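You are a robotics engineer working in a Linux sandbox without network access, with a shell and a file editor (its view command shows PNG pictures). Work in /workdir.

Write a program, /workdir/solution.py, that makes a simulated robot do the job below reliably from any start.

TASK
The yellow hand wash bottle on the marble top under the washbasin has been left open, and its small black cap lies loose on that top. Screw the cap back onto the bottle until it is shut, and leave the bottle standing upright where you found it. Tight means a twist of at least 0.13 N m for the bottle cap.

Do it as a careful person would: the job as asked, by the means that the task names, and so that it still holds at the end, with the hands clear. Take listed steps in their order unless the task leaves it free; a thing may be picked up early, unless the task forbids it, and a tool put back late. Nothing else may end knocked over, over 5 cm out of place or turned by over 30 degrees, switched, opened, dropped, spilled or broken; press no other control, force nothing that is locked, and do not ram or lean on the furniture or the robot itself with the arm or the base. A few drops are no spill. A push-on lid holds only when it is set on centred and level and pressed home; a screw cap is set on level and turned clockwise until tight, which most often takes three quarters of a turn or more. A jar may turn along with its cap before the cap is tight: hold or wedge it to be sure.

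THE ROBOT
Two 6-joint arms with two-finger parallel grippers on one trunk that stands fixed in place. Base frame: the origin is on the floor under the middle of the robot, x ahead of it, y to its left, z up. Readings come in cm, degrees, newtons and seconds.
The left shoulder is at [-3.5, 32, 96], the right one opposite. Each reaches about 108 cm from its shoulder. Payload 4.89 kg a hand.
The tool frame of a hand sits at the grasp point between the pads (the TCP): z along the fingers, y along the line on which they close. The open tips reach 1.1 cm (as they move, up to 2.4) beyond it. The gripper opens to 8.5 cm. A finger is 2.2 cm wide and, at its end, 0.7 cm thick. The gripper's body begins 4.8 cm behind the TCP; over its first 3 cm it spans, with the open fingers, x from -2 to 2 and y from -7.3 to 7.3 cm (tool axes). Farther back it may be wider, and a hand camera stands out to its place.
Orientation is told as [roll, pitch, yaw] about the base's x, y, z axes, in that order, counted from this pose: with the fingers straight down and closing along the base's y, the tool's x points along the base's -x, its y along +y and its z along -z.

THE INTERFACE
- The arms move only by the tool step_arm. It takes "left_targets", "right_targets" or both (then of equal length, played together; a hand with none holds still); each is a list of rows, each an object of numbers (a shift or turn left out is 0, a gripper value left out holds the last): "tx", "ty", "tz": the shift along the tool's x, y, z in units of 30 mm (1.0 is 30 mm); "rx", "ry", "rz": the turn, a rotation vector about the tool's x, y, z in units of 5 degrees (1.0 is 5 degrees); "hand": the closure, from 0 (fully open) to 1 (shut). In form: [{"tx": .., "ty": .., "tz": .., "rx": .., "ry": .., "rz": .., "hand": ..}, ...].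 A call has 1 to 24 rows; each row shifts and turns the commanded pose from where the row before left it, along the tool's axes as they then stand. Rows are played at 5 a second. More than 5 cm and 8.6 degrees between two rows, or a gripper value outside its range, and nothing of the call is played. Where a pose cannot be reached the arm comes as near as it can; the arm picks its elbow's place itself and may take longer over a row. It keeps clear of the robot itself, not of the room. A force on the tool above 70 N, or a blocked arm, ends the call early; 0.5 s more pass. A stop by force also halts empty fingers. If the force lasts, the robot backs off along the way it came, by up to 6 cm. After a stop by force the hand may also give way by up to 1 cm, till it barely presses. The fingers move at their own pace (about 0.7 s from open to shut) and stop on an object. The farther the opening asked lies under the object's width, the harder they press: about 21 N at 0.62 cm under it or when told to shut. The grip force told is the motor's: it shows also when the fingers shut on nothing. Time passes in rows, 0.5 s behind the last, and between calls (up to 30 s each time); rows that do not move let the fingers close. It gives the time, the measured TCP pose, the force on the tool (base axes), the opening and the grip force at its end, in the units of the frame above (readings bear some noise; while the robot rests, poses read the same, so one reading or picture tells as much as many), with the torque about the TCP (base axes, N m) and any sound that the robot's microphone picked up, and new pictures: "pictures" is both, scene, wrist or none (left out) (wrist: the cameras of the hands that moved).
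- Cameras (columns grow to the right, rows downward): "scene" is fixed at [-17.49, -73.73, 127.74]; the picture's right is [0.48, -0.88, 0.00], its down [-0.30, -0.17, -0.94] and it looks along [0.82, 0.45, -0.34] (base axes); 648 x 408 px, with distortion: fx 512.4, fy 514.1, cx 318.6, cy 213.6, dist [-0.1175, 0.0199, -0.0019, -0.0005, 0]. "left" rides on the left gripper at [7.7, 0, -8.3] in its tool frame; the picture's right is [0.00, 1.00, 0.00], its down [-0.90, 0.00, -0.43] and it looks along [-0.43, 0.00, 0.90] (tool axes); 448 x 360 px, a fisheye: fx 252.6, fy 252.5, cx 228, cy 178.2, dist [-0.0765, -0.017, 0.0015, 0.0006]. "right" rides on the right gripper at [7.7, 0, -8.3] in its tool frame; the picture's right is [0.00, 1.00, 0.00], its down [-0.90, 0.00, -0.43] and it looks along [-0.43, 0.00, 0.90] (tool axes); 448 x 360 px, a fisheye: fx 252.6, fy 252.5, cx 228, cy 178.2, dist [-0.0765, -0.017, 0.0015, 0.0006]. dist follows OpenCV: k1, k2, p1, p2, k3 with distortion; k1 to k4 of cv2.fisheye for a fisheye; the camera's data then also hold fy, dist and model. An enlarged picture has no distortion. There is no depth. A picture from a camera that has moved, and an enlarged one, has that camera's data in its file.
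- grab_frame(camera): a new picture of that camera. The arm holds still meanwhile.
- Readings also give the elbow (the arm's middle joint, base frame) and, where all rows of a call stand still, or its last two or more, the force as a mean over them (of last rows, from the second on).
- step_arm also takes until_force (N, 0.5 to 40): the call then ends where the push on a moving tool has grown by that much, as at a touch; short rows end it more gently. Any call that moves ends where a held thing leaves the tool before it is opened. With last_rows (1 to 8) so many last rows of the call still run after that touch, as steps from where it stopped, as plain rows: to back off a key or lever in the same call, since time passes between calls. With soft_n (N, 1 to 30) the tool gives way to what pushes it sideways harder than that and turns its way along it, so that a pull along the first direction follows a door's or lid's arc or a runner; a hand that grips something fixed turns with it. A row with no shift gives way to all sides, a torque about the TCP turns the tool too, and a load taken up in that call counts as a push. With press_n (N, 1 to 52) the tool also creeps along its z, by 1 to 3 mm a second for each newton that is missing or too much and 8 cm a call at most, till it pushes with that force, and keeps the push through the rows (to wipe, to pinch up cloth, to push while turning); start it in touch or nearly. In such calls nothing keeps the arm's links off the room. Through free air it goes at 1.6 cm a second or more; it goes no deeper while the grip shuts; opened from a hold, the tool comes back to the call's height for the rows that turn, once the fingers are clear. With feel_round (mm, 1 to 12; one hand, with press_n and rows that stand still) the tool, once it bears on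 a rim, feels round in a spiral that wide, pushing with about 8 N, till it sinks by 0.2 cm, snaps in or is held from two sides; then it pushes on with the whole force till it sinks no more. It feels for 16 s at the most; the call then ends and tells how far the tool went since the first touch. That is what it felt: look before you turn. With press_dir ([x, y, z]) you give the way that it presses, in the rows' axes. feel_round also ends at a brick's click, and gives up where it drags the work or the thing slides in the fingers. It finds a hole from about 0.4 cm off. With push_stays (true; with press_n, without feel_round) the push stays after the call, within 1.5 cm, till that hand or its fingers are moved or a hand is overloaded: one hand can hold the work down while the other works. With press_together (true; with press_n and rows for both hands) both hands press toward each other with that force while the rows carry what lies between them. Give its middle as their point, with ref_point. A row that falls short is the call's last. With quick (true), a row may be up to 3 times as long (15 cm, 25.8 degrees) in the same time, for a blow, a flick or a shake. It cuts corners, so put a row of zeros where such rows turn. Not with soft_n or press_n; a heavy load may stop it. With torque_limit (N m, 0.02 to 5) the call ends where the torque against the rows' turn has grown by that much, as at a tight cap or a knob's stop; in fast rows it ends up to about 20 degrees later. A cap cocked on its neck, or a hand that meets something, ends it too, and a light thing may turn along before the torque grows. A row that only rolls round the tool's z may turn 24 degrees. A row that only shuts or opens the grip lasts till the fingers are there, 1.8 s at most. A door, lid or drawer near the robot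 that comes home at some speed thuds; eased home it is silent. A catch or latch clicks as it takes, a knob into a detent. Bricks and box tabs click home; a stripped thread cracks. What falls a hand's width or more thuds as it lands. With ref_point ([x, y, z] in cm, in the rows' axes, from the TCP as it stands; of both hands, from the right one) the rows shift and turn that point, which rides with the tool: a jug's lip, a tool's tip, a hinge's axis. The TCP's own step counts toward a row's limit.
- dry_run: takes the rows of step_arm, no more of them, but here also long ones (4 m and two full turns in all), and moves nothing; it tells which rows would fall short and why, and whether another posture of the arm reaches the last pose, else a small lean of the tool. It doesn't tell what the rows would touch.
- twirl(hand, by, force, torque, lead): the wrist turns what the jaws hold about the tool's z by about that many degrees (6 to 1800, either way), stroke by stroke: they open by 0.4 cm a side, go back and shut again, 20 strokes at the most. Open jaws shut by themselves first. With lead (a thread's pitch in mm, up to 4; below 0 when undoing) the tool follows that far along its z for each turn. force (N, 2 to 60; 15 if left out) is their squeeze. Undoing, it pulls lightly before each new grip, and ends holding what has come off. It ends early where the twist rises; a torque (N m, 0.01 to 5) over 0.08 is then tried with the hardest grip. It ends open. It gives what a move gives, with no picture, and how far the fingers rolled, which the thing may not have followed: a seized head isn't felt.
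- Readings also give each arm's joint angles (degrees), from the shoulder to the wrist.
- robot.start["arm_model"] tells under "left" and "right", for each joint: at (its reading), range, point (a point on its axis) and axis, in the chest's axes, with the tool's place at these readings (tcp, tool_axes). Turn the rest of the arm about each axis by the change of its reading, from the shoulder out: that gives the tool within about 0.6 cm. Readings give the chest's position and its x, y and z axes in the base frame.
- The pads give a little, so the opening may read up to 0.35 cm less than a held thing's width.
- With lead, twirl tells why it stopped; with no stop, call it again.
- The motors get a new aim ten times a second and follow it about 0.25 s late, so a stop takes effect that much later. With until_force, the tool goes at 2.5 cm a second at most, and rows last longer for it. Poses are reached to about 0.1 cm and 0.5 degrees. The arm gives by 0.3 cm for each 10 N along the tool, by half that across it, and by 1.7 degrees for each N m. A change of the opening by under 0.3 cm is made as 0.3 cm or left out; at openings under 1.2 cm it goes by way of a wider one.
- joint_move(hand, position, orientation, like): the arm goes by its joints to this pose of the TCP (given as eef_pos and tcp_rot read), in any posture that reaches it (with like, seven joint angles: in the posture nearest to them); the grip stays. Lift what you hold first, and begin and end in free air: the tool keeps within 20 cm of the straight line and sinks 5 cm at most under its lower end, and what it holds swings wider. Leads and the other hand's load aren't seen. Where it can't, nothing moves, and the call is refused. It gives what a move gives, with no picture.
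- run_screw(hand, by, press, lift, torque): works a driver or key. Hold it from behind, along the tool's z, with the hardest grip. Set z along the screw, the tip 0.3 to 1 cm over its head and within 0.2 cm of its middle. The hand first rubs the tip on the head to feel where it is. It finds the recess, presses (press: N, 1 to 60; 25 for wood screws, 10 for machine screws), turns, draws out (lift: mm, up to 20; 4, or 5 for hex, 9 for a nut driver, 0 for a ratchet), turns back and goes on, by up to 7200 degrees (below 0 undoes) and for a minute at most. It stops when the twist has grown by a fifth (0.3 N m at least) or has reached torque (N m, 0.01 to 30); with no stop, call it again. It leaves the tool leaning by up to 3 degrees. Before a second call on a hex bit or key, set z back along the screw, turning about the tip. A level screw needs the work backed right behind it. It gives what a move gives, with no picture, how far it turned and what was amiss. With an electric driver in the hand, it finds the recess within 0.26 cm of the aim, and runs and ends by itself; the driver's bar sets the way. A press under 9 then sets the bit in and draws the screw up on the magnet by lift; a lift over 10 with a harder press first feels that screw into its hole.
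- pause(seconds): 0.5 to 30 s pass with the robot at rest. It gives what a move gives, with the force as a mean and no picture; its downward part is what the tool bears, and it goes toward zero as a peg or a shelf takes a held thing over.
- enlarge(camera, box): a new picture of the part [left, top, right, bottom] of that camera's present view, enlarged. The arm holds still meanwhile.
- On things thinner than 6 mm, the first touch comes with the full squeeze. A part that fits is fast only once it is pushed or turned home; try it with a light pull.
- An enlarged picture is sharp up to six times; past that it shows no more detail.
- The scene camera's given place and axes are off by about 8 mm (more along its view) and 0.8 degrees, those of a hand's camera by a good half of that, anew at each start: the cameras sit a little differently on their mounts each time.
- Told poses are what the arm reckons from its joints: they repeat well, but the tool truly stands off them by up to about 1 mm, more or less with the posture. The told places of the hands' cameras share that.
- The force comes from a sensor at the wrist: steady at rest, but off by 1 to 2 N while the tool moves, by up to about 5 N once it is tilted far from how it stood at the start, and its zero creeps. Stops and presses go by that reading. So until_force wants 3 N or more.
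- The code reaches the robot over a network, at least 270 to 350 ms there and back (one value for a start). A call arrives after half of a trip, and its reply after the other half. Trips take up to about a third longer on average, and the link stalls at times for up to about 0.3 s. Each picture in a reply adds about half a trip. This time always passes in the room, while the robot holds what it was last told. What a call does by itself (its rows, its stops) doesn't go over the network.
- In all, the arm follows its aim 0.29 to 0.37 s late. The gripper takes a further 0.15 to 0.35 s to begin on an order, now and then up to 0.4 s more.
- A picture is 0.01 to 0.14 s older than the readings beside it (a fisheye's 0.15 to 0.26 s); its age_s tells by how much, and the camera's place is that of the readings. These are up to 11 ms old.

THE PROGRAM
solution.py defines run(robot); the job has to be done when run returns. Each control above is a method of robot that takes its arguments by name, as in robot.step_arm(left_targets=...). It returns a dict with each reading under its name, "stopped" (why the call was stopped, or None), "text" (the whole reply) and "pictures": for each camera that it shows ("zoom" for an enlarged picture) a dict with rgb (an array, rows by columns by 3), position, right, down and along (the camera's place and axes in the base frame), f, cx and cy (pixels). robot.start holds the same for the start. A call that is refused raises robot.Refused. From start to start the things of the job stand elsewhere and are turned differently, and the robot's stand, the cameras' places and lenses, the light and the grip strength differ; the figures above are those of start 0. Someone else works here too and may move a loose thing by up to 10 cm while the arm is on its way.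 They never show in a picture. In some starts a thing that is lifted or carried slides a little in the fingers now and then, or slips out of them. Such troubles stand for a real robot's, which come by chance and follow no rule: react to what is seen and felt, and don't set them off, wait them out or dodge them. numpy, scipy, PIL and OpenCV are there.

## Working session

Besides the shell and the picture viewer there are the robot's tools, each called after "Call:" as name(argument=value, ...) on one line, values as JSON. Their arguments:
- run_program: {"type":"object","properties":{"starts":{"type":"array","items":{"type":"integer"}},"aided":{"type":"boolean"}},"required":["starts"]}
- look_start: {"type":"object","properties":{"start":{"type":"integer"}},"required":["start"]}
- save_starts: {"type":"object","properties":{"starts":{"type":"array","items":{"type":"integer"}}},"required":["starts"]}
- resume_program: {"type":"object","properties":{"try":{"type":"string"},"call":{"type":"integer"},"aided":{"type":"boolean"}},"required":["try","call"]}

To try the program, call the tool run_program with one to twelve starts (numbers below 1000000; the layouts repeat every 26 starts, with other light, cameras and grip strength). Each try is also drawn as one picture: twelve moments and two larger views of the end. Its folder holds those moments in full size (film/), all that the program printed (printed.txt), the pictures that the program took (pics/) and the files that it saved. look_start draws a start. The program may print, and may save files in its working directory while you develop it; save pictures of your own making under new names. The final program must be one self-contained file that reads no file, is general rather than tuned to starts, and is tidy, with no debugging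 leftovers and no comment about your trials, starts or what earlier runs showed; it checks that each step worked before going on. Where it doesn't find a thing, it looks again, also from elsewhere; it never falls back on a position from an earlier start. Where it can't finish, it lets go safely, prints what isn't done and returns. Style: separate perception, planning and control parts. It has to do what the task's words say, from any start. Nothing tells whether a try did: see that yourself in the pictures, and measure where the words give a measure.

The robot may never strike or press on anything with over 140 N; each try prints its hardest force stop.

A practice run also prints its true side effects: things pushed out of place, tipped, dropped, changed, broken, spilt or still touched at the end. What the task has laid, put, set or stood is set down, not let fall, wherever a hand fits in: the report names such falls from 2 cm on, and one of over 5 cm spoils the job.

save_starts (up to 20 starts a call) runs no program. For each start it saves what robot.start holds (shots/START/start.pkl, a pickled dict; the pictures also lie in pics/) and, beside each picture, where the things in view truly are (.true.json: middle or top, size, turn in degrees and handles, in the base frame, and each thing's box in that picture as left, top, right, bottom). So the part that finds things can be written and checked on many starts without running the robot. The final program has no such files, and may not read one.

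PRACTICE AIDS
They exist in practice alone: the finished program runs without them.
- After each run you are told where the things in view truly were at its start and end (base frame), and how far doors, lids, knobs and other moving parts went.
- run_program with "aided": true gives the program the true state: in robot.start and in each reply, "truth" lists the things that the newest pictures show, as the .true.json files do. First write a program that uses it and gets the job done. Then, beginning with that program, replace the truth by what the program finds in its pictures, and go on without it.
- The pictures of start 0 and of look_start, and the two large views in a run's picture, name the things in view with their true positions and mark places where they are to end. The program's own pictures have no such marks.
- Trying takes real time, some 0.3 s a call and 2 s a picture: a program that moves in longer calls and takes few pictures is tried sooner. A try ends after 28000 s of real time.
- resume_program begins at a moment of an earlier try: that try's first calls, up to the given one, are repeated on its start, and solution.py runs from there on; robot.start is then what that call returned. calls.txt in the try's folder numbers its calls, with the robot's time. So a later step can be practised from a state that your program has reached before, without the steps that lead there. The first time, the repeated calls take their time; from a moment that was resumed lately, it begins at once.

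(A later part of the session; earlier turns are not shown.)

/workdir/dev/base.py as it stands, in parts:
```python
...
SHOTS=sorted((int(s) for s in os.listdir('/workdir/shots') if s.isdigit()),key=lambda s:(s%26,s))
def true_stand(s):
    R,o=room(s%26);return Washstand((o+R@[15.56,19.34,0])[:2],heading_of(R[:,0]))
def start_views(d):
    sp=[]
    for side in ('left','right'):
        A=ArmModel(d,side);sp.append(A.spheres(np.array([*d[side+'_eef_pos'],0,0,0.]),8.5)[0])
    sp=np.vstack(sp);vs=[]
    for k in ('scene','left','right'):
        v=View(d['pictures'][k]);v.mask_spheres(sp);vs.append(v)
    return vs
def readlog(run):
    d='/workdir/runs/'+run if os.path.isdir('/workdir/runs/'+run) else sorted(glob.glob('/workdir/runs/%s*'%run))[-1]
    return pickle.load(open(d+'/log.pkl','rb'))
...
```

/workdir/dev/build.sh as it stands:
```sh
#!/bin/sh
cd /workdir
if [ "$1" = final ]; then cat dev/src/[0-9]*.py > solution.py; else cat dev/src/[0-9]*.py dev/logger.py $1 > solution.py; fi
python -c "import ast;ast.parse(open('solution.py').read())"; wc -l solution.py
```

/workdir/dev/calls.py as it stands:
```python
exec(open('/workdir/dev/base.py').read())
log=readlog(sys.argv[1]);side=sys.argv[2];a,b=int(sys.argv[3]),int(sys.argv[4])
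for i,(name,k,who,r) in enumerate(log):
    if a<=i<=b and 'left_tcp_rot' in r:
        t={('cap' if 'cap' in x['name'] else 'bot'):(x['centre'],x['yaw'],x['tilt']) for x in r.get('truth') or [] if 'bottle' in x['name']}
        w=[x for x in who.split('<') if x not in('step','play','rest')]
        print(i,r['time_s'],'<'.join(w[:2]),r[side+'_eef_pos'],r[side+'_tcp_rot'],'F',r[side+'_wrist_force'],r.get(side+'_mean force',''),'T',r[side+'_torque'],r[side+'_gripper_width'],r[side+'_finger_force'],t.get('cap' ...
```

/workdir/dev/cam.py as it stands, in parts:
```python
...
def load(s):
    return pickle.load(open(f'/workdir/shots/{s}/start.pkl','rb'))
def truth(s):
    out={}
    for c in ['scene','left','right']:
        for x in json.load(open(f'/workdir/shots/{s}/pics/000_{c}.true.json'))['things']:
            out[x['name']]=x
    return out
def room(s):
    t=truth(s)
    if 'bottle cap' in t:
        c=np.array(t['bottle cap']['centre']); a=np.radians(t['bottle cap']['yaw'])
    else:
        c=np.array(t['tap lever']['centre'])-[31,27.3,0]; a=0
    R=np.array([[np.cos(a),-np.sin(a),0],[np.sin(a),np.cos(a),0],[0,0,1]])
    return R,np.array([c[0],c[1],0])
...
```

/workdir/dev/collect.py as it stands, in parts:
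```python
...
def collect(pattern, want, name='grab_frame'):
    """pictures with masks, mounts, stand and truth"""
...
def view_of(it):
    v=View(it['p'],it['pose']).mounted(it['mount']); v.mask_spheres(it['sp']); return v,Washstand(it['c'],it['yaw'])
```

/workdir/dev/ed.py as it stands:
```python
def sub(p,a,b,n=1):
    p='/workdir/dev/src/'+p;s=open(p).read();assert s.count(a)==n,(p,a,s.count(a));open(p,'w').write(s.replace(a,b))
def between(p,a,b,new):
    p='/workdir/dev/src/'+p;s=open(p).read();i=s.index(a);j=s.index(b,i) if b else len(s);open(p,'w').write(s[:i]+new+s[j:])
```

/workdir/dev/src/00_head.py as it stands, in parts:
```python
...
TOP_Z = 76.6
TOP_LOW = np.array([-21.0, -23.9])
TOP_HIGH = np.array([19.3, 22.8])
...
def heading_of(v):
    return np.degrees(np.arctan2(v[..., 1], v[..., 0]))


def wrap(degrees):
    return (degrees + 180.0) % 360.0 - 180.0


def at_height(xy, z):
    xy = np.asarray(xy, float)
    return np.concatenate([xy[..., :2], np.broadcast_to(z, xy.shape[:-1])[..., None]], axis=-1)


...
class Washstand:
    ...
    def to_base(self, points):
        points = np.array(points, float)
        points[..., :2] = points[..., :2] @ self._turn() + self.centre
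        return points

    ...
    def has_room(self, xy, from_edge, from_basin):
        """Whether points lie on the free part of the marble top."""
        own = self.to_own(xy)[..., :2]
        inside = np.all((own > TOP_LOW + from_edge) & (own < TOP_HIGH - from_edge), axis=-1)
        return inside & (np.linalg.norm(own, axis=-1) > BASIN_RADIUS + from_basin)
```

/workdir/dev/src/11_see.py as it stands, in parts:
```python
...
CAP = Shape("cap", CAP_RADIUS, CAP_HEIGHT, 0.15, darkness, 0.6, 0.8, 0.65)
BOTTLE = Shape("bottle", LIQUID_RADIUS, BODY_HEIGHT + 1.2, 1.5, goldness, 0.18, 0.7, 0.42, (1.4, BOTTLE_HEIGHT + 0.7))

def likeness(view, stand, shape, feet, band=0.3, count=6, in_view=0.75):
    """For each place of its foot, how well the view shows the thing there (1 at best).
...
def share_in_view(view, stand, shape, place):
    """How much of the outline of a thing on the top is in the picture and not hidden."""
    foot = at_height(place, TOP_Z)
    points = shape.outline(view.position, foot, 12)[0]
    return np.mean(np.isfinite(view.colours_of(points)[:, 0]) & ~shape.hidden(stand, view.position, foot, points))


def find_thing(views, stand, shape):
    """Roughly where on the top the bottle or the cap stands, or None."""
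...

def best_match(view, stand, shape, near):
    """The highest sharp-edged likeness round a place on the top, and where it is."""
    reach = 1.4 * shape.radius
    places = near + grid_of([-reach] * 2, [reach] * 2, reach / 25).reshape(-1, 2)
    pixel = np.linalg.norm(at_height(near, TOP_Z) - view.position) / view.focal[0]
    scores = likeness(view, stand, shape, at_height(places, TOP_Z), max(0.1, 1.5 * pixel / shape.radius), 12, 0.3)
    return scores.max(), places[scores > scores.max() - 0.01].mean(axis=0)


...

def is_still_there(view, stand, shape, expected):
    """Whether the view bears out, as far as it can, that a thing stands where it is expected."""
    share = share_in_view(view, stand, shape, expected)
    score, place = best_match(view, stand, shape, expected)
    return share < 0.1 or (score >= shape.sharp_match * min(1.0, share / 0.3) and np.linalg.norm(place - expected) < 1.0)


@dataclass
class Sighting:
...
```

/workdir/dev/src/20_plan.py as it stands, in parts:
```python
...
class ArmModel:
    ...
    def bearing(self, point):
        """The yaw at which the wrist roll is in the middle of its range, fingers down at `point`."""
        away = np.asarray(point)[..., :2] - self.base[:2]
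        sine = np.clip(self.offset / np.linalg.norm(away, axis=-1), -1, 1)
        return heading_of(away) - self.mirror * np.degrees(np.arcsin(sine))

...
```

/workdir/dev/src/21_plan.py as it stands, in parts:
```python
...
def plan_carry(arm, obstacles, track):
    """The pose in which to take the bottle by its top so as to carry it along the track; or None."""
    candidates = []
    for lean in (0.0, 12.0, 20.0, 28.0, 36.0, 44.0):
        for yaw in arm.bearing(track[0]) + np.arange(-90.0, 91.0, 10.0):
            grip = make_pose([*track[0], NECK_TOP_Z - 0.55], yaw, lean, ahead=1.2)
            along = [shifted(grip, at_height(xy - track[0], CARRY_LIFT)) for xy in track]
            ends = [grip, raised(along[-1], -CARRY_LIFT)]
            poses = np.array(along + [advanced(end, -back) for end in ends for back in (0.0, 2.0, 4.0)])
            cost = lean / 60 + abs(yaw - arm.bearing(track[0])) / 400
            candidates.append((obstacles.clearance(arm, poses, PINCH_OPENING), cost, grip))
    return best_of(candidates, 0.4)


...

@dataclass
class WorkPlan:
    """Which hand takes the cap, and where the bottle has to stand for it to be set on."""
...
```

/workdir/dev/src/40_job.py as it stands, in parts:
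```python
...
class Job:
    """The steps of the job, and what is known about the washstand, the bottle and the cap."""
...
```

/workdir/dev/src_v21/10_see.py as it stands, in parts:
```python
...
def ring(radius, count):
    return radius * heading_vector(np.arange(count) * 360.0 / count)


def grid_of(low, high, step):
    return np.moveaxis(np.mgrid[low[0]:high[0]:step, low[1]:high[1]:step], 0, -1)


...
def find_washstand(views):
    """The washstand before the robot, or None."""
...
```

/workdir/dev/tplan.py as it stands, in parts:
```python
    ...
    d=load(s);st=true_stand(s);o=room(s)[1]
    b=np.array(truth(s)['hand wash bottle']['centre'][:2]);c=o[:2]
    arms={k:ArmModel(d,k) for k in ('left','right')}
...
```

```bash
cd /workdir; cat > dev/q.py <<'E'
exec(open('/workdir/dev/collect.py').read())
import dataclasses
from multiprocessing import Pool
checks=pickle.load(open('/workdir/dev/checks.pkl','rb'))
looks=pickle.load(open('dev/looks.pkl','rb'))[1::2]
K=(1,0.55,0.35)
def f(a):
    it,shape=a
    v,st=view_of(it); t=it['truth'].get(shape.name); out=[]
    if t is None or t['tilt']>10 and t['tilt']<170: return np.full((len(K),4),np.nan)
    b=np.array(t['centre'][:2])
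    sh=share_in_view(v,st,shape,b)
    if not st.has_room(b,0,0) or (shape.name=='cap' and (t['centre'][2]>78 or sh<0.8)): return np.full((len(K),4),np.nan)
    g=st.to_base(grid_of(TOP_LOW,TOP_HIGH,0.15*shape.radius)); d=np.linalg.norm(g-b,axis=-1); g=g[st.has_room(g,0.5,0.5)&(d>2*shape.radius)&(d<16)]
    pixel = np.linalg.norm(at_height(b, TOP_Z) - v.position) / v.focal[0]; band=max(0.1, 1.5 * pixel / shape.radius)
    for k in K:
        S=dataclasses.replace(shape,contrast=shape.contrast*k)
        sc,pl=best_match(v,st,S,b)
        near=likeness(v,st,S,at_height(b+grid_of([-.5,-.5],[.5,.5],.1).reshape(-1,2),TOP_Z),band,12,0.3).max()
        out.append((sc/min(1,max(sh,.01)/0.3),np.linalg.norm(pl-b),likeness(v,st,S,at_height(g,TOP_Z),band,12,0.3).max(),sc-near))
    return out
def g(a): return f((a[0],(BOTTLE,CAP)[a[1]]))
for nm,items,shape in (('checks',checks,0),('looks',looks,0),('caps',looks,1)):
    R=np.array(Pool(2).map(g,[(it,shape) for it in items])); ok=np.isfinite(R[:,0,0]); R=R[ok]; print(nm,len(R))
    for j,k in enumerate(K): print(k,'score',np.sort(R[:,j,0])[:4],'err',np.sort(R[:,j,1])[-4:],R[:,j,1].mean().round(3),'neg',np.sort(R[:,j,2])[-4:],'loss',np.sort(R[:,j,3])[-3:])
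E
time python dev/q.py
```

```text
checks 53
1 score [0.43 0.44 0.48 0.54] err [0.29 0.29 0.4  1.97] 0.176 neg [0.41 0.47 0.5  0.53] loss [0.   0.01 0.03]
0.55 score [0.75 0.76 0.77 0.8 ] err [0.26 0.26 0.27 2.58] 0.173 neg [0.53 0.54 0.62 0.66] loss [0.   0.   0.01]
0.35 score [0.87 0.88 0.9  0.91] err [0.37 1.71 2.45 3.01] 0.276 neg [0.59 0.61 0.72 0.74] loss [0.01 0.01 0.03]
looks 123
1 score [0.48 0.53 0.54 0.54] err [0.73 0.84 0.84 1.51] 0.177 neg [0.46 0.47 0.5  0.52] loss [0.13 0.32 0.54]
0.55 score [0.77 0.8  0.81 0.81] err [0.73 0.82 0.84 1.5 ] 0.186 neg [0.6  0.61 0.61 0.67] loss [0.17 0.32 0.63]
0.35 score [0.86 0.87 0.88 0.89] err [0.75 0.83 0.92 1.38] 0.211 neg [0.65 0.67 0.71 0.72] loss [0.1  0.18 0.6 ]
caps 105
1 score [0.73 0.73 0.77 0.85] err [0.91 0.95 1.1  1.54] 0.301 neg [0.37 0.4  0.41 0.45] loss [0.36 0.61 0.63]
0.55 score [1. 1. 1. 1.] err [0.91 0.95 1.12 1.52] 0.293 neg [0.64 0.66 0.71 0.74] loss [0.21 0.55 0.72]
0.35 score [1. 1. 1. 1.] err [0.91 0.94 1.11 1.51] 0.294 neg [0.77 0.79 0.8  0.83] loss [0.09 0.47 0.61]
real	2m10.509s
user	3m57.844s
sys	0m12.727s
```

```bash
cd /workdir; cat > dev/q.py <<'E'
exec(open('/workdir/dev/collect.py').read())
import dataclasses
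from multiprocessing import Pool
def f(s):
    d=load(s); vs=start_views(d); st=find_washstand(vs); out=[]
    b=np.array(truth(s)['hand wash bottle']['centre'][:2])
    for c,m in ((0.18,0.7),(0.1,0.8),(0.1,0.85),(0.1,0.9)):
        p=find_thing(vs,st,dataclasses.replace(BOTTLE,contrast=c,rough_match=m)); out.append(np.nan if p is None else np.linalg.norm(p-b))
    p=find_thing(vs,st,CAP); out.append(np.nan if p is None else np.linalg.norm(p-room(s%26)[1][:2]))
    return out
R=np.array(Pool(2).map(f,SHOTS))
print(np.isnan(R).sum(0),np.nanmean(R,0)); print(np.sort(np.nan_to_num(R),axis=0)[-6:])
E
time python dev/q.py
```

```text
[0 0 0 0 0] [1.12 1.05 1.06 1.11 0.7 ]
[[2.34 1.98 1.98 2.01 1.23]
 [2.46 2.01 2.01 2.34 1.25]
 [2.73 2.34 2.34 2.71 1.32]
 [2.81 2.73 2.73 2.73 1.36]
 [3.15 2.81 2.81 2.81 1.37]
 [4.17 4.17 4.17 4.17 1.85]]
real	1m49.735s
user	3m21.276s
sys	0m5.420s
```

```bash
cd /workdir; cat > dev/q2.py <<'E'
exec(open('/workdir/dev/ed.py').read())
sub('11_see.py','goldness, 0.18, 0.7, 0.42,','goldness, 0.1, 0.82, 0.66,')
sub('11_see.py','''def best_match(view, stand, shape, near):
    """The highest sharp-edged likeness round a place on the top, and where it is."""
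    reach = 1.4 * shape.radius
    places = near + grid_of([-reach] * 2, [reach] * 2, reach / 25).reshape(-1, 2)
''','''def best_match(view, stand, shape, near, radii=1.4):
    """The highest sharp-edged likeness within so many radii of a place on the top, and where it is."""
    reach = radii * shape.radius
    places = near + grid_of([-reach] * 2, [reach] * 2, 0.056 * shape.radius).reshape(-1, 2)
''')
between('11_see.py','def is_still_there','@dataclass\nclass Sighting','''def is_still_there(view, stand, shape, expected):
    """Whether the view bears out, as far as it can, that a thing stands where it is expected."""
    share = share_in_view(view, stand, shape, expected)
    there, thereabouts = (best_match(view, stand, shape, expected, radii)[0] for radii in (0.3, 1.4))
    return share < 0.1 or there >= max(0.9 * shape.sharp_match * min(1.0, share / 0.3), thereabouts - 0.08)


''')
sub('21_plan.py','''            cost = lean / 60 + abs(yaw - arm.bearing(track[0])) / 400
''','''            cost = lean / 60 + abs(yaw - arm.bearing(track[0])) / 400 + abs(wrap(yaw - facing)) / 1000
''')
sub('21_plan.py','''along the track; or None."""
    candidates = []
''','''along the track; or None."""
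    facing = heading_of(obstacles.stand.centre - track[0])
    candidates = []
''')
E
python dev/q2.py; python dev/tplan.py | cut -c1-170
cat > dev/q.py <<'E'
exec(open('/workdir/dev/collect.py').read())
from multiprocessing import Pool
checks=pickle.load(open('/workdir/dev/checks.pkl','rb'))
def f(it):
    v,st=view_of(it); b=np.array(it['truth']['bottle']['centre'][:2])
    return [is_still_there(v,st,BOTTLE,b+[.2,-.2])]+[np.mean([is_still_there(v,st,BOTTLE,b+d) for d in ring(r,4)]) for r in (1.5,3,6)]
R=np.array(Pool(2).map(f,checks),float); print(R.mean(0))
E
python dev/q.py
python - <<'E'
exec(open('/workdir/dev/base.py').read())
np.set_printoptions(precision=3)
log=readlog('024_start53')
for i,(n,k,who,r) in enumerate(log):
    if 'feel<set_cap_on' in who: print(i,r['left_eef_pos'],r['left_tcp_rot'],r['left_wrist_force'])
E
```

```text
0 right [ 12.6 -19.5] [  3.8 -20.9] [-10.5 -20.9] hold yaw -8 lean 70 cap [-22.2  22.8  67.8] back (20, 48) [[0.92], [0.88, 1.0]] t 1.4
1 left [  0.7 -19.8] [  0.7 -19.8] [  0.7 -19.8] hold yaw 94 lean 62 cap [-67.6 -22.6  22.4] back None [[0.88], [0.88, 1.0]] t 1.0
2 left [  1.3 -20.5] [ -5.2 -20.9] [ -5.2 -20.9] hold yaw 54 lean 70 cap [-68.2 -23.2  21.8] back (20, -81) [[0.88], [0.88, 1.0]] t 1.7
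3 left [  2.7 -20.4] [ -3.8 -20.9] [ -3.8 -20.9] hold yaw 67 lean 70 cap [-73.3 -28.3  16.7] back (20, -65) [[0.88], [0.88, 1.0]] t 1.9
4 left [ -0.4 -20.7] [ -0.4 -20.7] [ -0.4 -20.7] hold yaw 77 lean 62 cap [-66.1 -21.1  23.9] back None [[0.88], [0.88, 1.0]] t 1.5
5 left [  5.7 -19. ] [  3.8 -20.9] [  3.8 -20.9] hold yaw 61 lean 70 cap [-48.3  -3.3  41.7] back (20, -55) [[0.88], [0.83, 1.0]] t 1.7
6 right [ -5.9 -19.3] [ -5.9 -19.3] [-12.  -20.1] hold yaw -16 lean 70 cap [-30.7  14.3  59.3] back (0, 71) [[0.88], [0.88, 1.0]] t 1.1
7 right [ 15.6 -21.4] [  4.5 -20.9] [ -9.8 -20.9] hold yaw -3 lean 70 cap [-25.1  19.9  64.9] back (20, 15) [[0.88], [0.88, 1.0]] t 1.1
8 left [ -1.5 -20.6] [ -1.5 -20.6] [ -1.5 -20.6] hold yaw 75 lean 62 cap [-69.8 -24.8  20.2] back None [[0.88], [0.88, 1.0]] t 1.4
9 left [  8.1 -20.8] [ -0.8 -20.9] [ -0.8 -20.9] hold yaw 72 lean 62 cap [-66.1 -21.1  23.9] back (20, 66) [[0.92], [0.88, 1.0]] t 2.1
10 left [  9.4 -18.2] [  1.5 -20.9] [  1.5 -20.9] hold yaw 75 lean 62 cap [-71.6 -26.6  18.4] back (28, -42) [[0.92], [0.88, 1.0]] t 1.8
11 left [ -7.6 -18.7] [ -7.6 -18.7] [ -7.6 -18.7] hold yaw 68 lean 70 cap [-45.1 -37.6 -37.6] back None [[0.88], [0.88, 1.0]] t 1.2
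12 left [  0.2 -19.9] [  0.2 -19.9] [ -4.5 -20.9] hold yaw 54 lean 62 cap [-49.2  -4.2  40.8] back (0, 85) [[0.88], [0.88, 1.0]] t 2.3
13 left [ 16.3 -21. ] [ -3.8 -20.9] [ -3.8 -20.9] hold yaw 67 lean 70 cap [-74.3 -51.8  -6.8] back (44, 22) [[0.88], [0.88, 1.0]] t 2.6
[1.   0.02 0.05 0.21]
172 [76.27, 4.57, 96.05] [0.1, 0.2, 19.2] [-0.1, 0.4, 1.4]
180 [76.31, 4.48, 96.07] [0.1, 0.2, 19.2] [0.0, 0.3, 1.5]
191 [76.33, 4.55, 96.05] [0.1, 0.2, 19.2] [-0.2, -0.5, -0.2]
198 [76.39, 4.52, 96.08] [0.1, 0.2, 19.2] [-0.1, 0.2, 1.4]
204 [76.24, 4.48, 95.23] [0.1, 0.2, 19.2] [0.3, -0.3, 1.2]
```

```bash
cd /workdir; cat > dev/undo.py <<'E'

# ---- development only: pretend once that the cap jammed early
_sh = Job.screw_home
LEAST_TURN = 999.0
def _once(job):
    global LEAST_TURN
    try: _sh(job)
    finally: LEAST_TURN = 240.0; print('turned', job.turned)
Job.screw_home = _once
E
sh dev/build.sh dev/undo.py
```

```text
1837 solution.py
```

Call:
run_program(starts=[60,65], aided=true)

```text
start 60: the program ran to its end; ended at 376 s after 130 calls; force stops 0; side effects: none; picture: runs/025_start60/film.png
truly, at the start (base frame, cm): hand wash bottle middle [79.1, -1.3, 85.0], turned 36.0 degrees; temperature knob middle [97.0, 27.3, 112.2], turned to 0.0 degrees (shut -45.0, open 45.0); tap lever middle [96.0, 27.3, 107.1], turned to 0.0 degrees (shut 0.0, open 48.0)
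truly, at the end (base frame, cm): hand wash bottle middle [79.1, -1.6, 85.0], turned 14.0 degrees; bar of soap middle [63.0, -62.0, 79.0], turned -90.0 degrees; soap dish middle [63.0, -62.0, 77.8], turned -90.0 degrees
truly, parts that move: temperature knob turns from -45 (shut) to 45 (open) degrees: 0 at the start, 0 to 0 on the way, 0 at the end; tap lever turns from 0 (shut) to 48 (open) degrees: 0 at the start, 0 to 0 on the way, 0 at the end; vanity drawer slides from 0 (shut) to 300 (open) mm: 0 at the start, 0 to 0 on the way, 0 at the end
  0 plan_work left [ -0.8 -20.3] [ -0.8 -20.3]
      TRUTH 1 6.7 tle [79.1, -1.3, 85.0] 36.0 0
      TRUTH 3 12.8 cap [65.0, 0.0, 77.3] 0.0 0
  5 glance ['cap', 'bottle'] [79.381 -1.865] [64.877 -0.632]
  15 fit_mount cap [65.01 -0.11] mount [-0.28  0.04  0.8  -0.14 -0.07  0.01] 0.006
  30 fit_mount cap [65.02 -0.11] mount [-0.39  0.16  0.9  -0.04  0.08  0.6 ] 0.018
  44 measure_bottle [79.127 -1.403] [79.1 -1.3]
  56 measure_held_cap [ 0.1 -0.1  2.7] z -15.23
  62 measure_held_cap [ 0.13 -0.11  2.7 ] z 1.18
  68 measure_held_cap [ 0.13 -0.06  2.69] z -0.76
      TRUTH 79 199.7 tle [79.2, -1.4, 85.0] 30.0 0
      TRUTH 79 199.7 cap [79.2, -1.4, 93.0] 5.0 0
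      STOP 79 the twist at the wrist rose to the torque asked for
      STOP 80 it has come off its thread and is still held
      TRUTH 81 227.1 cap [79.2, -1.4, 93.3] 14.0 0
turned 0.0
Setback: the cap jammed before it was home, and was undone.
  104 measure_bottle [79.195 -1.449] [79.2 -1.3]
      TRUTH 114 337.7 tle [79.1, -1.6, 85.0] 14.0 0
      TRUTH 114 337.7 cap [79.1, -1.7, 93.0] 1.0 0
      STOP 114 the twist at the wrist rose to the torque asked for
  120 final_twist 0.22 turned 363 grips 36.0 35.9
turned 363.0
The bottle is shut and stands at its place.
calls 131 time 376.0

start 65: the program ran to its end; ended at 497 s after 205 calls; force stops 1, the hardest at 70 N; side effects: none; picture: runs/025_start65/film.png
truly, at the start (base frame, cm): hand wash bottle middle [66.9, -6.7, 85.0], turned -101.0 degrees; temperature knob middle [67.0, 22.3, 112.2], turned to 0.0 degrees (shut -45.0, open 45.0); tap lever middle [66.0, 22.3, 107.1], turned to 0.0 degrees (shut 0.0, open 48.0)
truly, at the end (base frame, cm): hand wash bottle middle [66.7, -6.7, 85.0], turned -126.0 degrees; tap lever middle [66.0, 22.3, 107.1], turned to 0.0 degrees (shut 0.0, open 48.0); temperature knob middle [67.0, 22.3, 112.2], turned to 0.0 degrees (shut -45.0, open 45.0); soap pump middle [58.8, -67.0, 91.9], slid to -0.0 (shut 0.0, open 1.3); basin plug middle [46.0, -63.0, 78.1], turned 0.0 degrees; soap dispenser middle [61.0, -67.0, 83.0], turned 0.0 degrees; bar of soap middle [33.0, -67.0, 79.0], turned -90.0 degrees
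truly, parts that move: temperature knob turns from -45 (shut) to 45 (open) degrees: 0 at the start, 0 to 0 on the way, 0 at the end; tap lever turns from 0 (shut) to 48 (open) degrees: 0 at the start, 0 to 0 on the way, 0 at the end; soap pump slides from 0 (shut) to 13 (open) mm: -0 at the start, -0 to -0 on the way, -0 at the end; vanity drawer slides from 0 (shut) to 300 (open) mm: 0 at the start, 0 to 0 on the way, 0 at the end
  0 plan_work left [ 16.2 -21.2] [ -3.8 -20.9]
      TRUTH 1 7.7 tle [66.9, -6.7, 85.0] -101.0 0
      TRUTH 3 12.1 cap [35.0, -5.0, 77.3] 0.0 0
      STOP 3 stopped in row 7 (left hand): the force on the tool passed its limit at 70 N (the readings are from after the stop); the commanded pose is now the mea
Setback: the left hand did not arrive (stopped in row 7 (left hand): the force on the tool passed its limit at 70 N (the readings are from after the stop); the commanded pose is now the measured one).
  13 examine_cap (array([34.846, -4.623]), array([0., 0., 1.])) true [35.  -5.  77.3  0. ]
  26 fit_mount cap [34.93 -5.08] mount [-0.01 -0.24  0.57  0.18 -0.04  0.02] 0.006
  29 plan_work right [ 16.8 -20.8] [  3.  -20.9]
  35 glance ['bottle', 'cap'] [66.367 -6.458] [34.781 -4.81 ]
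  44 fit_mount cap [35.07 -5.04] mount [ 0.29 -0.43 -0.15  0.19  0.17  0.06] 0.004
  47 plan_work left [ 16.6 -20.9] [ -3.7 -20.9]
  72 plan_work left [ -3.7 -21.2] [ -3.7 -21.2]
  84 fit_mount cap [34.92 -5.07] mount [-0.02 -0.42  0.62 -0.07 -0.05 -0.43] 0.012
  98 measure_bottle [46.723 -6.834] [46.8 -6.8]
  110 measure_held_cap [ 0.23 -0.09  2.6 ] z -15.23
  115 measure_held_cap [ 0.27 -0.09  2.57] z 1.10
  126 measure_held_cap [ 0.23 -0.07  2.61] z -0.03
  134 measure_held_cap [ 0.25 -0.07  2.6 ] z -0.82
      SAID 142 right hand out of reach, approached as far as the arm can: row 17 (row 17: the arm would meet the robot's body; short by 2.1 cm and 5.0 degrees)
turned 180.0
      TRUTH 143 322.7 tle [47.1, -7.2, 85.0] -125.0 0
      TRUTH 143 322.7 cap [47.1, -7.2, 93.2] -130.0 0
Setback: the right hand did not arrive (it fell short).
  162 measure_bottle [47.001 -7.245] [47.1 -7.2]
      STOP 169 the twist at the wrist rose to the torque asked for
  175 final_twist 0.24 turned 379 grips 28.9 28.8
      SAID 178 right hand out of reach, approached as far as the arm can: row 6 (row 6: the arm would meet the robot's body; short by 0.4 cm and 0.0 degrees)
turned 379.0
The bottle is shut and stands at its place.
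calls 206 time 497.1
```

```bash
cd /workdir; python dev/calls.py 025_start65 left 0 8 | cut -c1-250; python - <<'E'
exec(open('/workdir/dev/base.py').read())
log=readlog('025_start65')
for i in (1,2,3,4): print(i,log[i][2],{k:len(v) for k,v in log[i][1].items()}); 
print(log[2][3]['text']); print(log[3][3]['text'])
d=log[0][3]; st=find_washstand(start_views(d)); print(st,true_stand(65))
E
python dev/calls.py 025_start65 left 134 144 | cut -c1-250;python dev/calls.py 025_start65 right 138 146 | cut -c1-250; python dev/calls.py 025_start65 right 162 180 | cut -c1-150
```

```text
0 0.0 start [53.89, 15.42, 114.05] [0.0, 0.0, 0.0] F [0.0, 0.0, 0.0]  T [0.0, 0.0, 0.0] 8.5 0.1 None ([66.9, -6.7, 85.0], -101.0, 0) 
1 7.7 move<travel [53.89, 15.41, 114.05] [0.0, 0.0, 0.0] F [0.4, -0.2, -0.2]  T [0.03, 0.05, 0.0] 8.5 0.0 None ([66.9, -6.7, 85.0], -101.0, 0) 
2 9.9 set_opening<look_at [53.87, 15.36, 114.13] [-0.2, 0.0, -0.1] F [-1.3, -1.7, 2.3] [-0.46, -1.02, 1.1] T [-0.11, -0.01, -0.06] 3.92 1.5 None ([66.9, -6.7, 85.0], -101.0, 0) 
3 12.1 move<travel [53.25, 9.74, 110.97] [1.8, -1.4, 29.9] F [0.6, -0.2, 0.5]  T [0.03, 0.07, -0.01] 3.88 0.0 ([35.0, -5.0, 77.3], 0.0, 0) ([66.9, -6.7, 85.0], -101.0, 0) stopped in row 7 (left hand): 
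4 15.1 move<travel [36.59, -8.4, 108.15] [-0.1, -15.0, 0.0] F [-0.1, 0.3, 1.4]  T [-0.04, 0.04, -0.04] 4.97 0.1 ([35.0, -5.0, 77.3], 0.0, 0) ([66.9, -6.7, 85.0], -101.0, 0) 
5 16.4 picture<search [36.58, -8.39, 108.15] [-0.2, -14.9, 0.0] F [0.2, 0.6, 1.3] [0.13, 0.39, 1.21] T [-0.08, 0.07, -0.03] 4.97 0.1 ([35.0, -5.0, 77.3], 0.0, 0) ([66.9, -6.7, 85.0], -101.0, 0) 
7 19.7 set_opening<inspect_cap [36.58, -8.4, 108.15] [-0.2, -14.9, 0.0] F [0.0, 0.7, 1.0] [0.13, 0.44, 1.22] T [-0.09, 0.02, -0.04] 3.74 0.1 ([35.0, -5.0, 77.3], 0.0, 0) ([66.9, -6.7, 85.0], -101.0, 0) 
8 22.7 move<travel [34.79, -4.81, 97.21] [-0.1, 0.1, 50.5] F [0.1, 0.1, 0.4]  T [0.0, 0.01, -0.01] 3.74 0.1 ([35.0, -5.0, 77.3], 0.0, 0) ([66.9, -6.7, 85.0], -101.0, 0) 
1 step<play<move<travel<park<give_cap_to<put_cap_on<close_bottle {'right_targets': 7}
2 step<set_opening<look_at<calibrate_from_above<put_cap_on<close_bottle<persist<do {'left_targets': 1}
3 step<play<move<travel<look_at<calibrate_from_above<put_cap_on<close_bottle {'left_targets': 13}
4 step<play<move<travel<search<close_bottle<persist<do {'left_targets': 9}
time_s: 9.9
left_eef_pos: [53.87, 15.36, 114.13]
left_tcp_rot: [-0.2, 0.0, -0.1]
left_wrist_force: [-1.3, -1.7, 2.3]
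left_mean force: [-0.46, -1.02, 1.1]
left_torque: [-0.11, -0.01, -0.06]
left_gripper_width: 3.92
left_finger_force: 1.5
left_joint angles: [14.8, 5.2, 0.0, 84.8, 90.1, 89.8, 14.8]
left_elbow: [9.59, 40.32, 138.3]
right_eef_pos: [45.95, -42.02, 112.99]
right_tcp_rot: [-0.1, 0.0, 0.0]
right_wrist_force: [0.5, 0.7, -0.7]
right_mean force: [0.63, 0.36, -0.45]
right_torque: [-0.1, 0.05, -0.02]
right_gripper_width: 8.5
right_finger_force: 0.1
right_joint angles: [-19.6, -15.7, 0.0, 105.3, 89.6, 90.1, -19.5]
right_elbow: [-4.6, -37.51, 136.88]
left joints allow a turn about the tool's z of: [190.0, -160.0]
chest position: [-0.01, -0.01, 96.0]
chest axes: [[1.0, 0.0, 0.0001], [0.0, 1.0, 0.0001], [-0.0001, -0.0001, 1.0]]
time_s: 12.1
left_eef_pos: [53.25, 9.74, 110.97]
left_tcp_rot: [1.8, -1.4, 29.9]
left_wrist_force: [0.6, -0.2, 0.5]
left_torque: [0.03, 0.07, -0.01]
left_gripper_width: 3.88
left_finger_force: 0.0
left_joint angles: [21.7, 9.3, 0.0, 84.7, 93.5, 92.2, 51.6]
left_elbow: [12.08, 38.8, 137.91]
right_eef_pos: [45.99, -42.06, 112.96]
right_tcp_rot: [0.0, 0.0, 0.0]
right_wrist_force: [0.4, 0.3, -0.5]
right_torque: [-0.07, 0.01, -0.01]
right_gripper_width: 8.5
right_finger_force: 0.0
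right_joint angles: [-19.5, -15.7, 0.0, 105.3, 89.6, 90.1, -19.5]
right_elbow: [-4.6, -37.51, 136.88]
left joints allow a turn about the tool's z of: [220.0, -120.0]
chest position: [0.03, -0.03, 96.0]
chest axes: [[1.0, -0.0001, -0.0003], [0.0001, 1.0, 0.0003], [0.0003, -0.0003, 1.0]]
stops so far: 1, the hardest at 70 N
stopped in row 7 (left hand): the force on the tool passed its limit at 70 N (the readings are from after the stop); the commanded pose is now the measured one
Washstand(centre=array([50.68, 14.49]), yaw=np.float64(0.04032528880381369)) Washstand(centre=array([50.56, 14.34]), yaw=np.float64(0.0))
135 301.4 set_opening<grip_cap_afresh [46.94, -6.76, 95.18] [0.0, 0.0, 4.3] F [-0.3, -0.1, 0.4] [-0.43, -0.12, 0.52] T [0.03, -0.04, 0.01] 3.74 0.0 ([46.7, -6.7, 93.3], 50.0, 0) ([46.7, -6.7, 85.0], -101.0, 0) 
136 303.8 move<grip_cap_afresh [46.85, -6.91, 95.18] [-0.2, 0.2, 51.5] F [-0.9, -0.3, 0.7]  T [0.05, -0.13, 0.0] 3.74 0.1 ([46.7, -6.7, 93.3], 50.0, 0) ([46.7, -6.7, 85.0], -101.0, 0) 
137 305.0 feel<grip_cap_afresh [46.85, -6.91, 95.17] [-0.2, 0.2, 51.4] F [-0.7, -0.7, 0.7]  T [0.1, -0.11, 0.01] 3.74 0.0 ([46.7, -6.7, 93.3], 50.0, 0) ([46.7, -6.7, 85.0], -101.0, 0) 
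138 306.7 set_opening<grip_cap_afresh [46.84, -6.91, 95.18] [-0.2, 0.2, 51.4] F [-0.9, -0.3, 1.0] [-0.89, -0.44, 0.75] T [0.07, -0.09, 0.0] 2.45 29.1 ([46.9, -6.9, 93.3], 50.0, 1) ([46.8, -6.8, 85.0], -101.0, 1) 
139 312.4 start_thread<tighten [46.88, -6.95, 95.03] [0.2, 0.1, -128.4] F [1.0, 0.4, 8.8]  T [0.06, 0.06, 0.03] 2.45 28.6 ([46.8, -7.0, 93.2], -130.0, 1) ([47.0, -7.1, 85.0], -125.0, 1) 
140 313.9 move<start_thread [46.85, -6.92, 95.03] [0.2, 0.1, -128.5] F [1.0, -0.1, 5.3]  T [0.06, 0.04, 0.0] 2.45 28.3 ([46.8, -7.0, 93.2], -130.0, 1) ([46.9, -7.1, 85.0], -126.0, 1) 
141 316.1 set_opening<screw_home [46.85, -6.92, 95.03] [0.2, 0.1, -128.5] F [1.0, -0.6, 5.1] [1.01, -0.43, 5.06] T [0.12, 0.05, 0.0] 2.45 29.3 ([46.8, -7.0, 93.2], -130.0, 1) ([46.9, -7.1, 85.0], -126.0, 1) 
142 320.6 move<travel [46.84, -6.92, 95.03] [0.2, 0.0, -128.5] F [0.8, -0.5, 5.7]  T [0.11, 0.05, 0.0] 2.45 28.8 ([46.8, -7.0, 93.2], -130.0, 1) ([46.9, -7.1, 85.0], -125.0, 1) 
143 322.7 set_opening<back_off [46.85, -6.93, 95.03] [0.1, 0.0, -128.5] F [0.5, -0.6, 0.6] [0.53, -0.36, 0.58] T [0.1, 0.07, 0.01] 3.85 0.0 ([47.1, -7.2, 93.2], -130.0, 0) ([47.1, -7.2, 85.0], -125.0, 0) 
144 324.3 move<back_off [46.83, -6.92, 97.86] [0.1, 0.0, -128.5] F [0.2, -0.6, 0.5]  T [0.1, 0.03, -0.01] 3.85 0.0 ([47.1, -7.2, 93.2], -130.0, 0) ([47.1, -7.2, 85.0], -125.0, 0) 
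138 306.7 set_opening<grip_cap_afresh [45.89, -41.98, 113.0] [0.0, 0.2, 0.1] F [-0.5, 0.3, -0.6] [-0.58, 0.17, -0.5] T [-0.09, -0.1, -0.03] 3.85 0.0 ([46.9, -6.9, 93.3], 50.0, 1) ([46.8, -6.8, 85.0], -101.0, 1) 
139 312.4 start_thread<tighten [45.88, -41.98, 113.0] [0.0, 0.2, 0.1] F [-0.6, 0.1, -0.8]  T [-0.07, -0.1, -0.02] 3.85 0.0 ([46.8, -7.0, 93.2], -130.0, 1) ([47.0, -7.1, 85.0], -125.0, 1) 
140 313.9 move<start_thread [45.89, -41.98, 113.0] [0.0, 0.2, 0.1] F [-0.5, -0.1, -0.6]  T [-0.05, -0.09, -0.03] 3.85 0.0 ([46.8, -7.0, 93.2], -130.0, 1) ([46.9, -7.1, 85.0], -126.0, 1) 
141 316.1 set_opening<screw_home [45.88, -41.98, 113.01] [0.0, 0.2, 0.1] F [-0.5, 0.2, -0.6] [-0.56, 0.2, -0.55] T [-0.09, -0.1, -0.03] 6.44 0.0 ([46.8, -7.0, 93.2], -130.0, 1) ([46.9, -7.1, 85.0], -126.0, 1) 
142 320.6 move<travel [43.07, -16.95, 90.83] [13.6, -60.7, 46.2] F [0.1, 1.5, -1.0]  T [0.02, -0.2, -0.14] 6.44 0.1 ([46.8, -7.0, 93.2], -130.0, 1) ([46.9, -7.1, 85.0], -125.0, 1) 
143 322.7 set_opening<back_off [43.09, -16.96, 90.82] [13.8, -60.7, 46.1] F [-0.1, 1.7, -1.3] [-0.02, 1.63, -1.12] T [0.05, -0.24, -0.19] 6.44 0.0 ([47.1, -7.2, 93.2], -130.0, 0) ([47.1, -7.2, 85.0], -125.0, 0) 
144 324.3 move<back_off [43.08, -16.96, 90.82] [13.8, -60.7, 46.1] F [0.2, 1.2, -1.3]  T [0.08, -0.22, -0.12] 6.44 0.1 ([47.1, -7.2, 93.2], -130.0, 0) ([47.1, -7.2, 85.0], -125.0, 0) 
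145 328.7 move<travel [45.98, -41.98, 112.96] [-0.1, -0.2, 0.0] F [-0.1, 0.0, -1.1]  T [0.0, -0.02, 0.01] 6.44 0.1 ([47.1, -7.2, 93.2], -130.0, 0) ([47.1, -7.2, 85.0], -125.0, 0) 
146 333.5 move<travel [45.99, -42.0, 112.96] [-0.2, -0.2, 0.0] F [-0.7, -0.4, -1.1]  T [0.05, -0.09, 0.0] 6.44 0.2 ([47.1, -7.2, 93.2], -130.0, 0) ([47.1, -7.2, 85.0], -125.0, 0) 
163 372.6 move<grip_cap_afresh [45.99, -42.0, 112.96] [-0.2, -0.2, 0.0] F [-0.4, -0.3, -0.9]  T [0.04, -0.06, 0.0] 6.44 0.1 ([47.1, -7.2, 93.2], -130.
164 374.9 feel<grip_cap_afresh [45.99, -42.0, 112.96] [-0.2, -0.2, 0.0] F [-0.7, -0.2, -1.2]  T [0.03, -0.11, 0.0] 6.44 0.1 ([47.1, -7.2, 93.2], -130.
165 376.7 set_opening<grip_cap_afresh [45.99, -42.0, 112.96] [-0.2, -0.2, 0.0] F [-0.4, 0.2, -1.2] [-0.59, -0.08, -1.13] T [-0.02, -0.06, 0.0] 6.44 0.
166 382.9 move<travel [42.85, -13.75, 88.03] [1.1, -69.2, 54.4] F [-0.9, 2.7, -1.5]  T [0.09, -0.28, -0.36] 6.44 0.0 ([47.0, -7.3, 93.2], -130.0, 0) (
167 387.0 feel<screw_home [46.39, -8.17, 85.37] [0.1, -70.4, 56.0] F [-1.0, 1.9, -1.3]  T [0.08, -0.28, -0.31] 6.44 0.0 ([47.0, -7.3, 93.2], -130.0, 0
168 389.6 set_opening<grip [46.39, -8.17, 85.37] [0.1, -70.4, 55.9] F [-0.8, 1.7, -0.9] [-0.31, 1.54, -1.06] T [0.06, -0.24, -0.32] 4.76 28.8 ([47.0, 
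169 420.1 twirl<screw_home [46.39, -8.18, 85.36] [-0.2, -70.3, 56.2] F [-0.6, 1.7, -1.5] [-0.9, 1.47, -1.21] T [0.06, -0.26, -0.28] 4.76 28.5 ([47.0, 
170 421.5 twist<final_twist [46.39, -8.17, 85.36] [-0.2, -70.3, 56.2] F [-0.9, 1.4, -1.3] [-0.86, 1.53, -1.27] T [0.07, -0.27, -0.29] 4.76 28.7 ([47.0
171 423.4 set_opening<grip [46.39, -8.18, 85.37] [-0.2, -70.3, 56.2] F [-1.1, 1.7, -1.2] [-0.94, 1.55, -1.26] T [0.05, -0.27, -0.35] 4.76 28.6 ([47.0,
172 424.7 final_twist<g [46.39, -8.18, 85.37] [-0.2, -70.3, 55.9] F [-1.1, 2.1, -1.2]  T [0.06, -0.27, -0.47] 4.76 28.3 ([47.0, -7.2, 93.0], 30.0, 0) 
173 426.1 twist<final_twist [46.39, -8.18, 85.37] [-0.2, -70.3, 55.9] F [-1.3, 1.9, -1.3] [-1.2, 1.91, -1.28] T [0.06, -0.27, -0.47] 4.76 28.4 ([47.0,
174 427.4 final_twist<g [46.39, -8.18, 85.37] [-0.2, -70.3, 55.8] F [-1.0, 1.7, -1.3]  T [0.08, -0.26, -0.5] 4.76 28.9 ([47.0, -7.2, 93.0], 29.0, 0) (
175 428.8 twist<final_twist [46.39, -8.18, 85.37] [-0.2, -70.3, 55.8] F [-1.0, 1.9, -1.1] [-1.09, 2.05, -1.28] T [0.04, -0.25, -0.51] 4.76 29.3 ([47.0
176 430.4 set_opening<screw_home [46.39, -8.17, 85.37] [-0.1, -70.3, 56.1] F [-0.8, 2.1, -1.1] [-0.96, 2.01, -1.37] T [0.02, -0.22, -0.3] 4.76 29.3 ([
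177 432.3 set_opening<back_off [46.39, -8.17, 85.36] [-0.1, -70.3, 56.1] F [-1.1, 2.0, -1.4] [-0.89, 2.11, -1.52] T [0.09, -0.3, -0.35] 6.4 0.0 ([47.0
178 434.6 move<back_off [42.89, -13.25, 87.67] [0.0, -70.3, 56.0] F [-1.6, 1.7, -2.0]  T [0.2, -0.35, -0.39] 6.4 0.0 ([47.0, -7.2, 93.0], 30.0, 0) ([4
179 436.2 move<back_off [42.89, -13.25, 87.67] [-0.1, -70.3, 56.1] F [-1.3, 1.5, -1.4]  T [0.14, -0.29, -0.34] 6.4 0.0 ([47.0, -7.2, 93.0], 30.0, 0) (
180 441.9 move<travel [46.01, -42.01, 112.91] [0.2, 0.1, -0.1] F [-0.5, 0.5, -0.2]  T [-0.06, -0.08, 0.02] 6.4 0.0 ([47.0, -7.2, 93.0], 30.0, 0) ([47.
```

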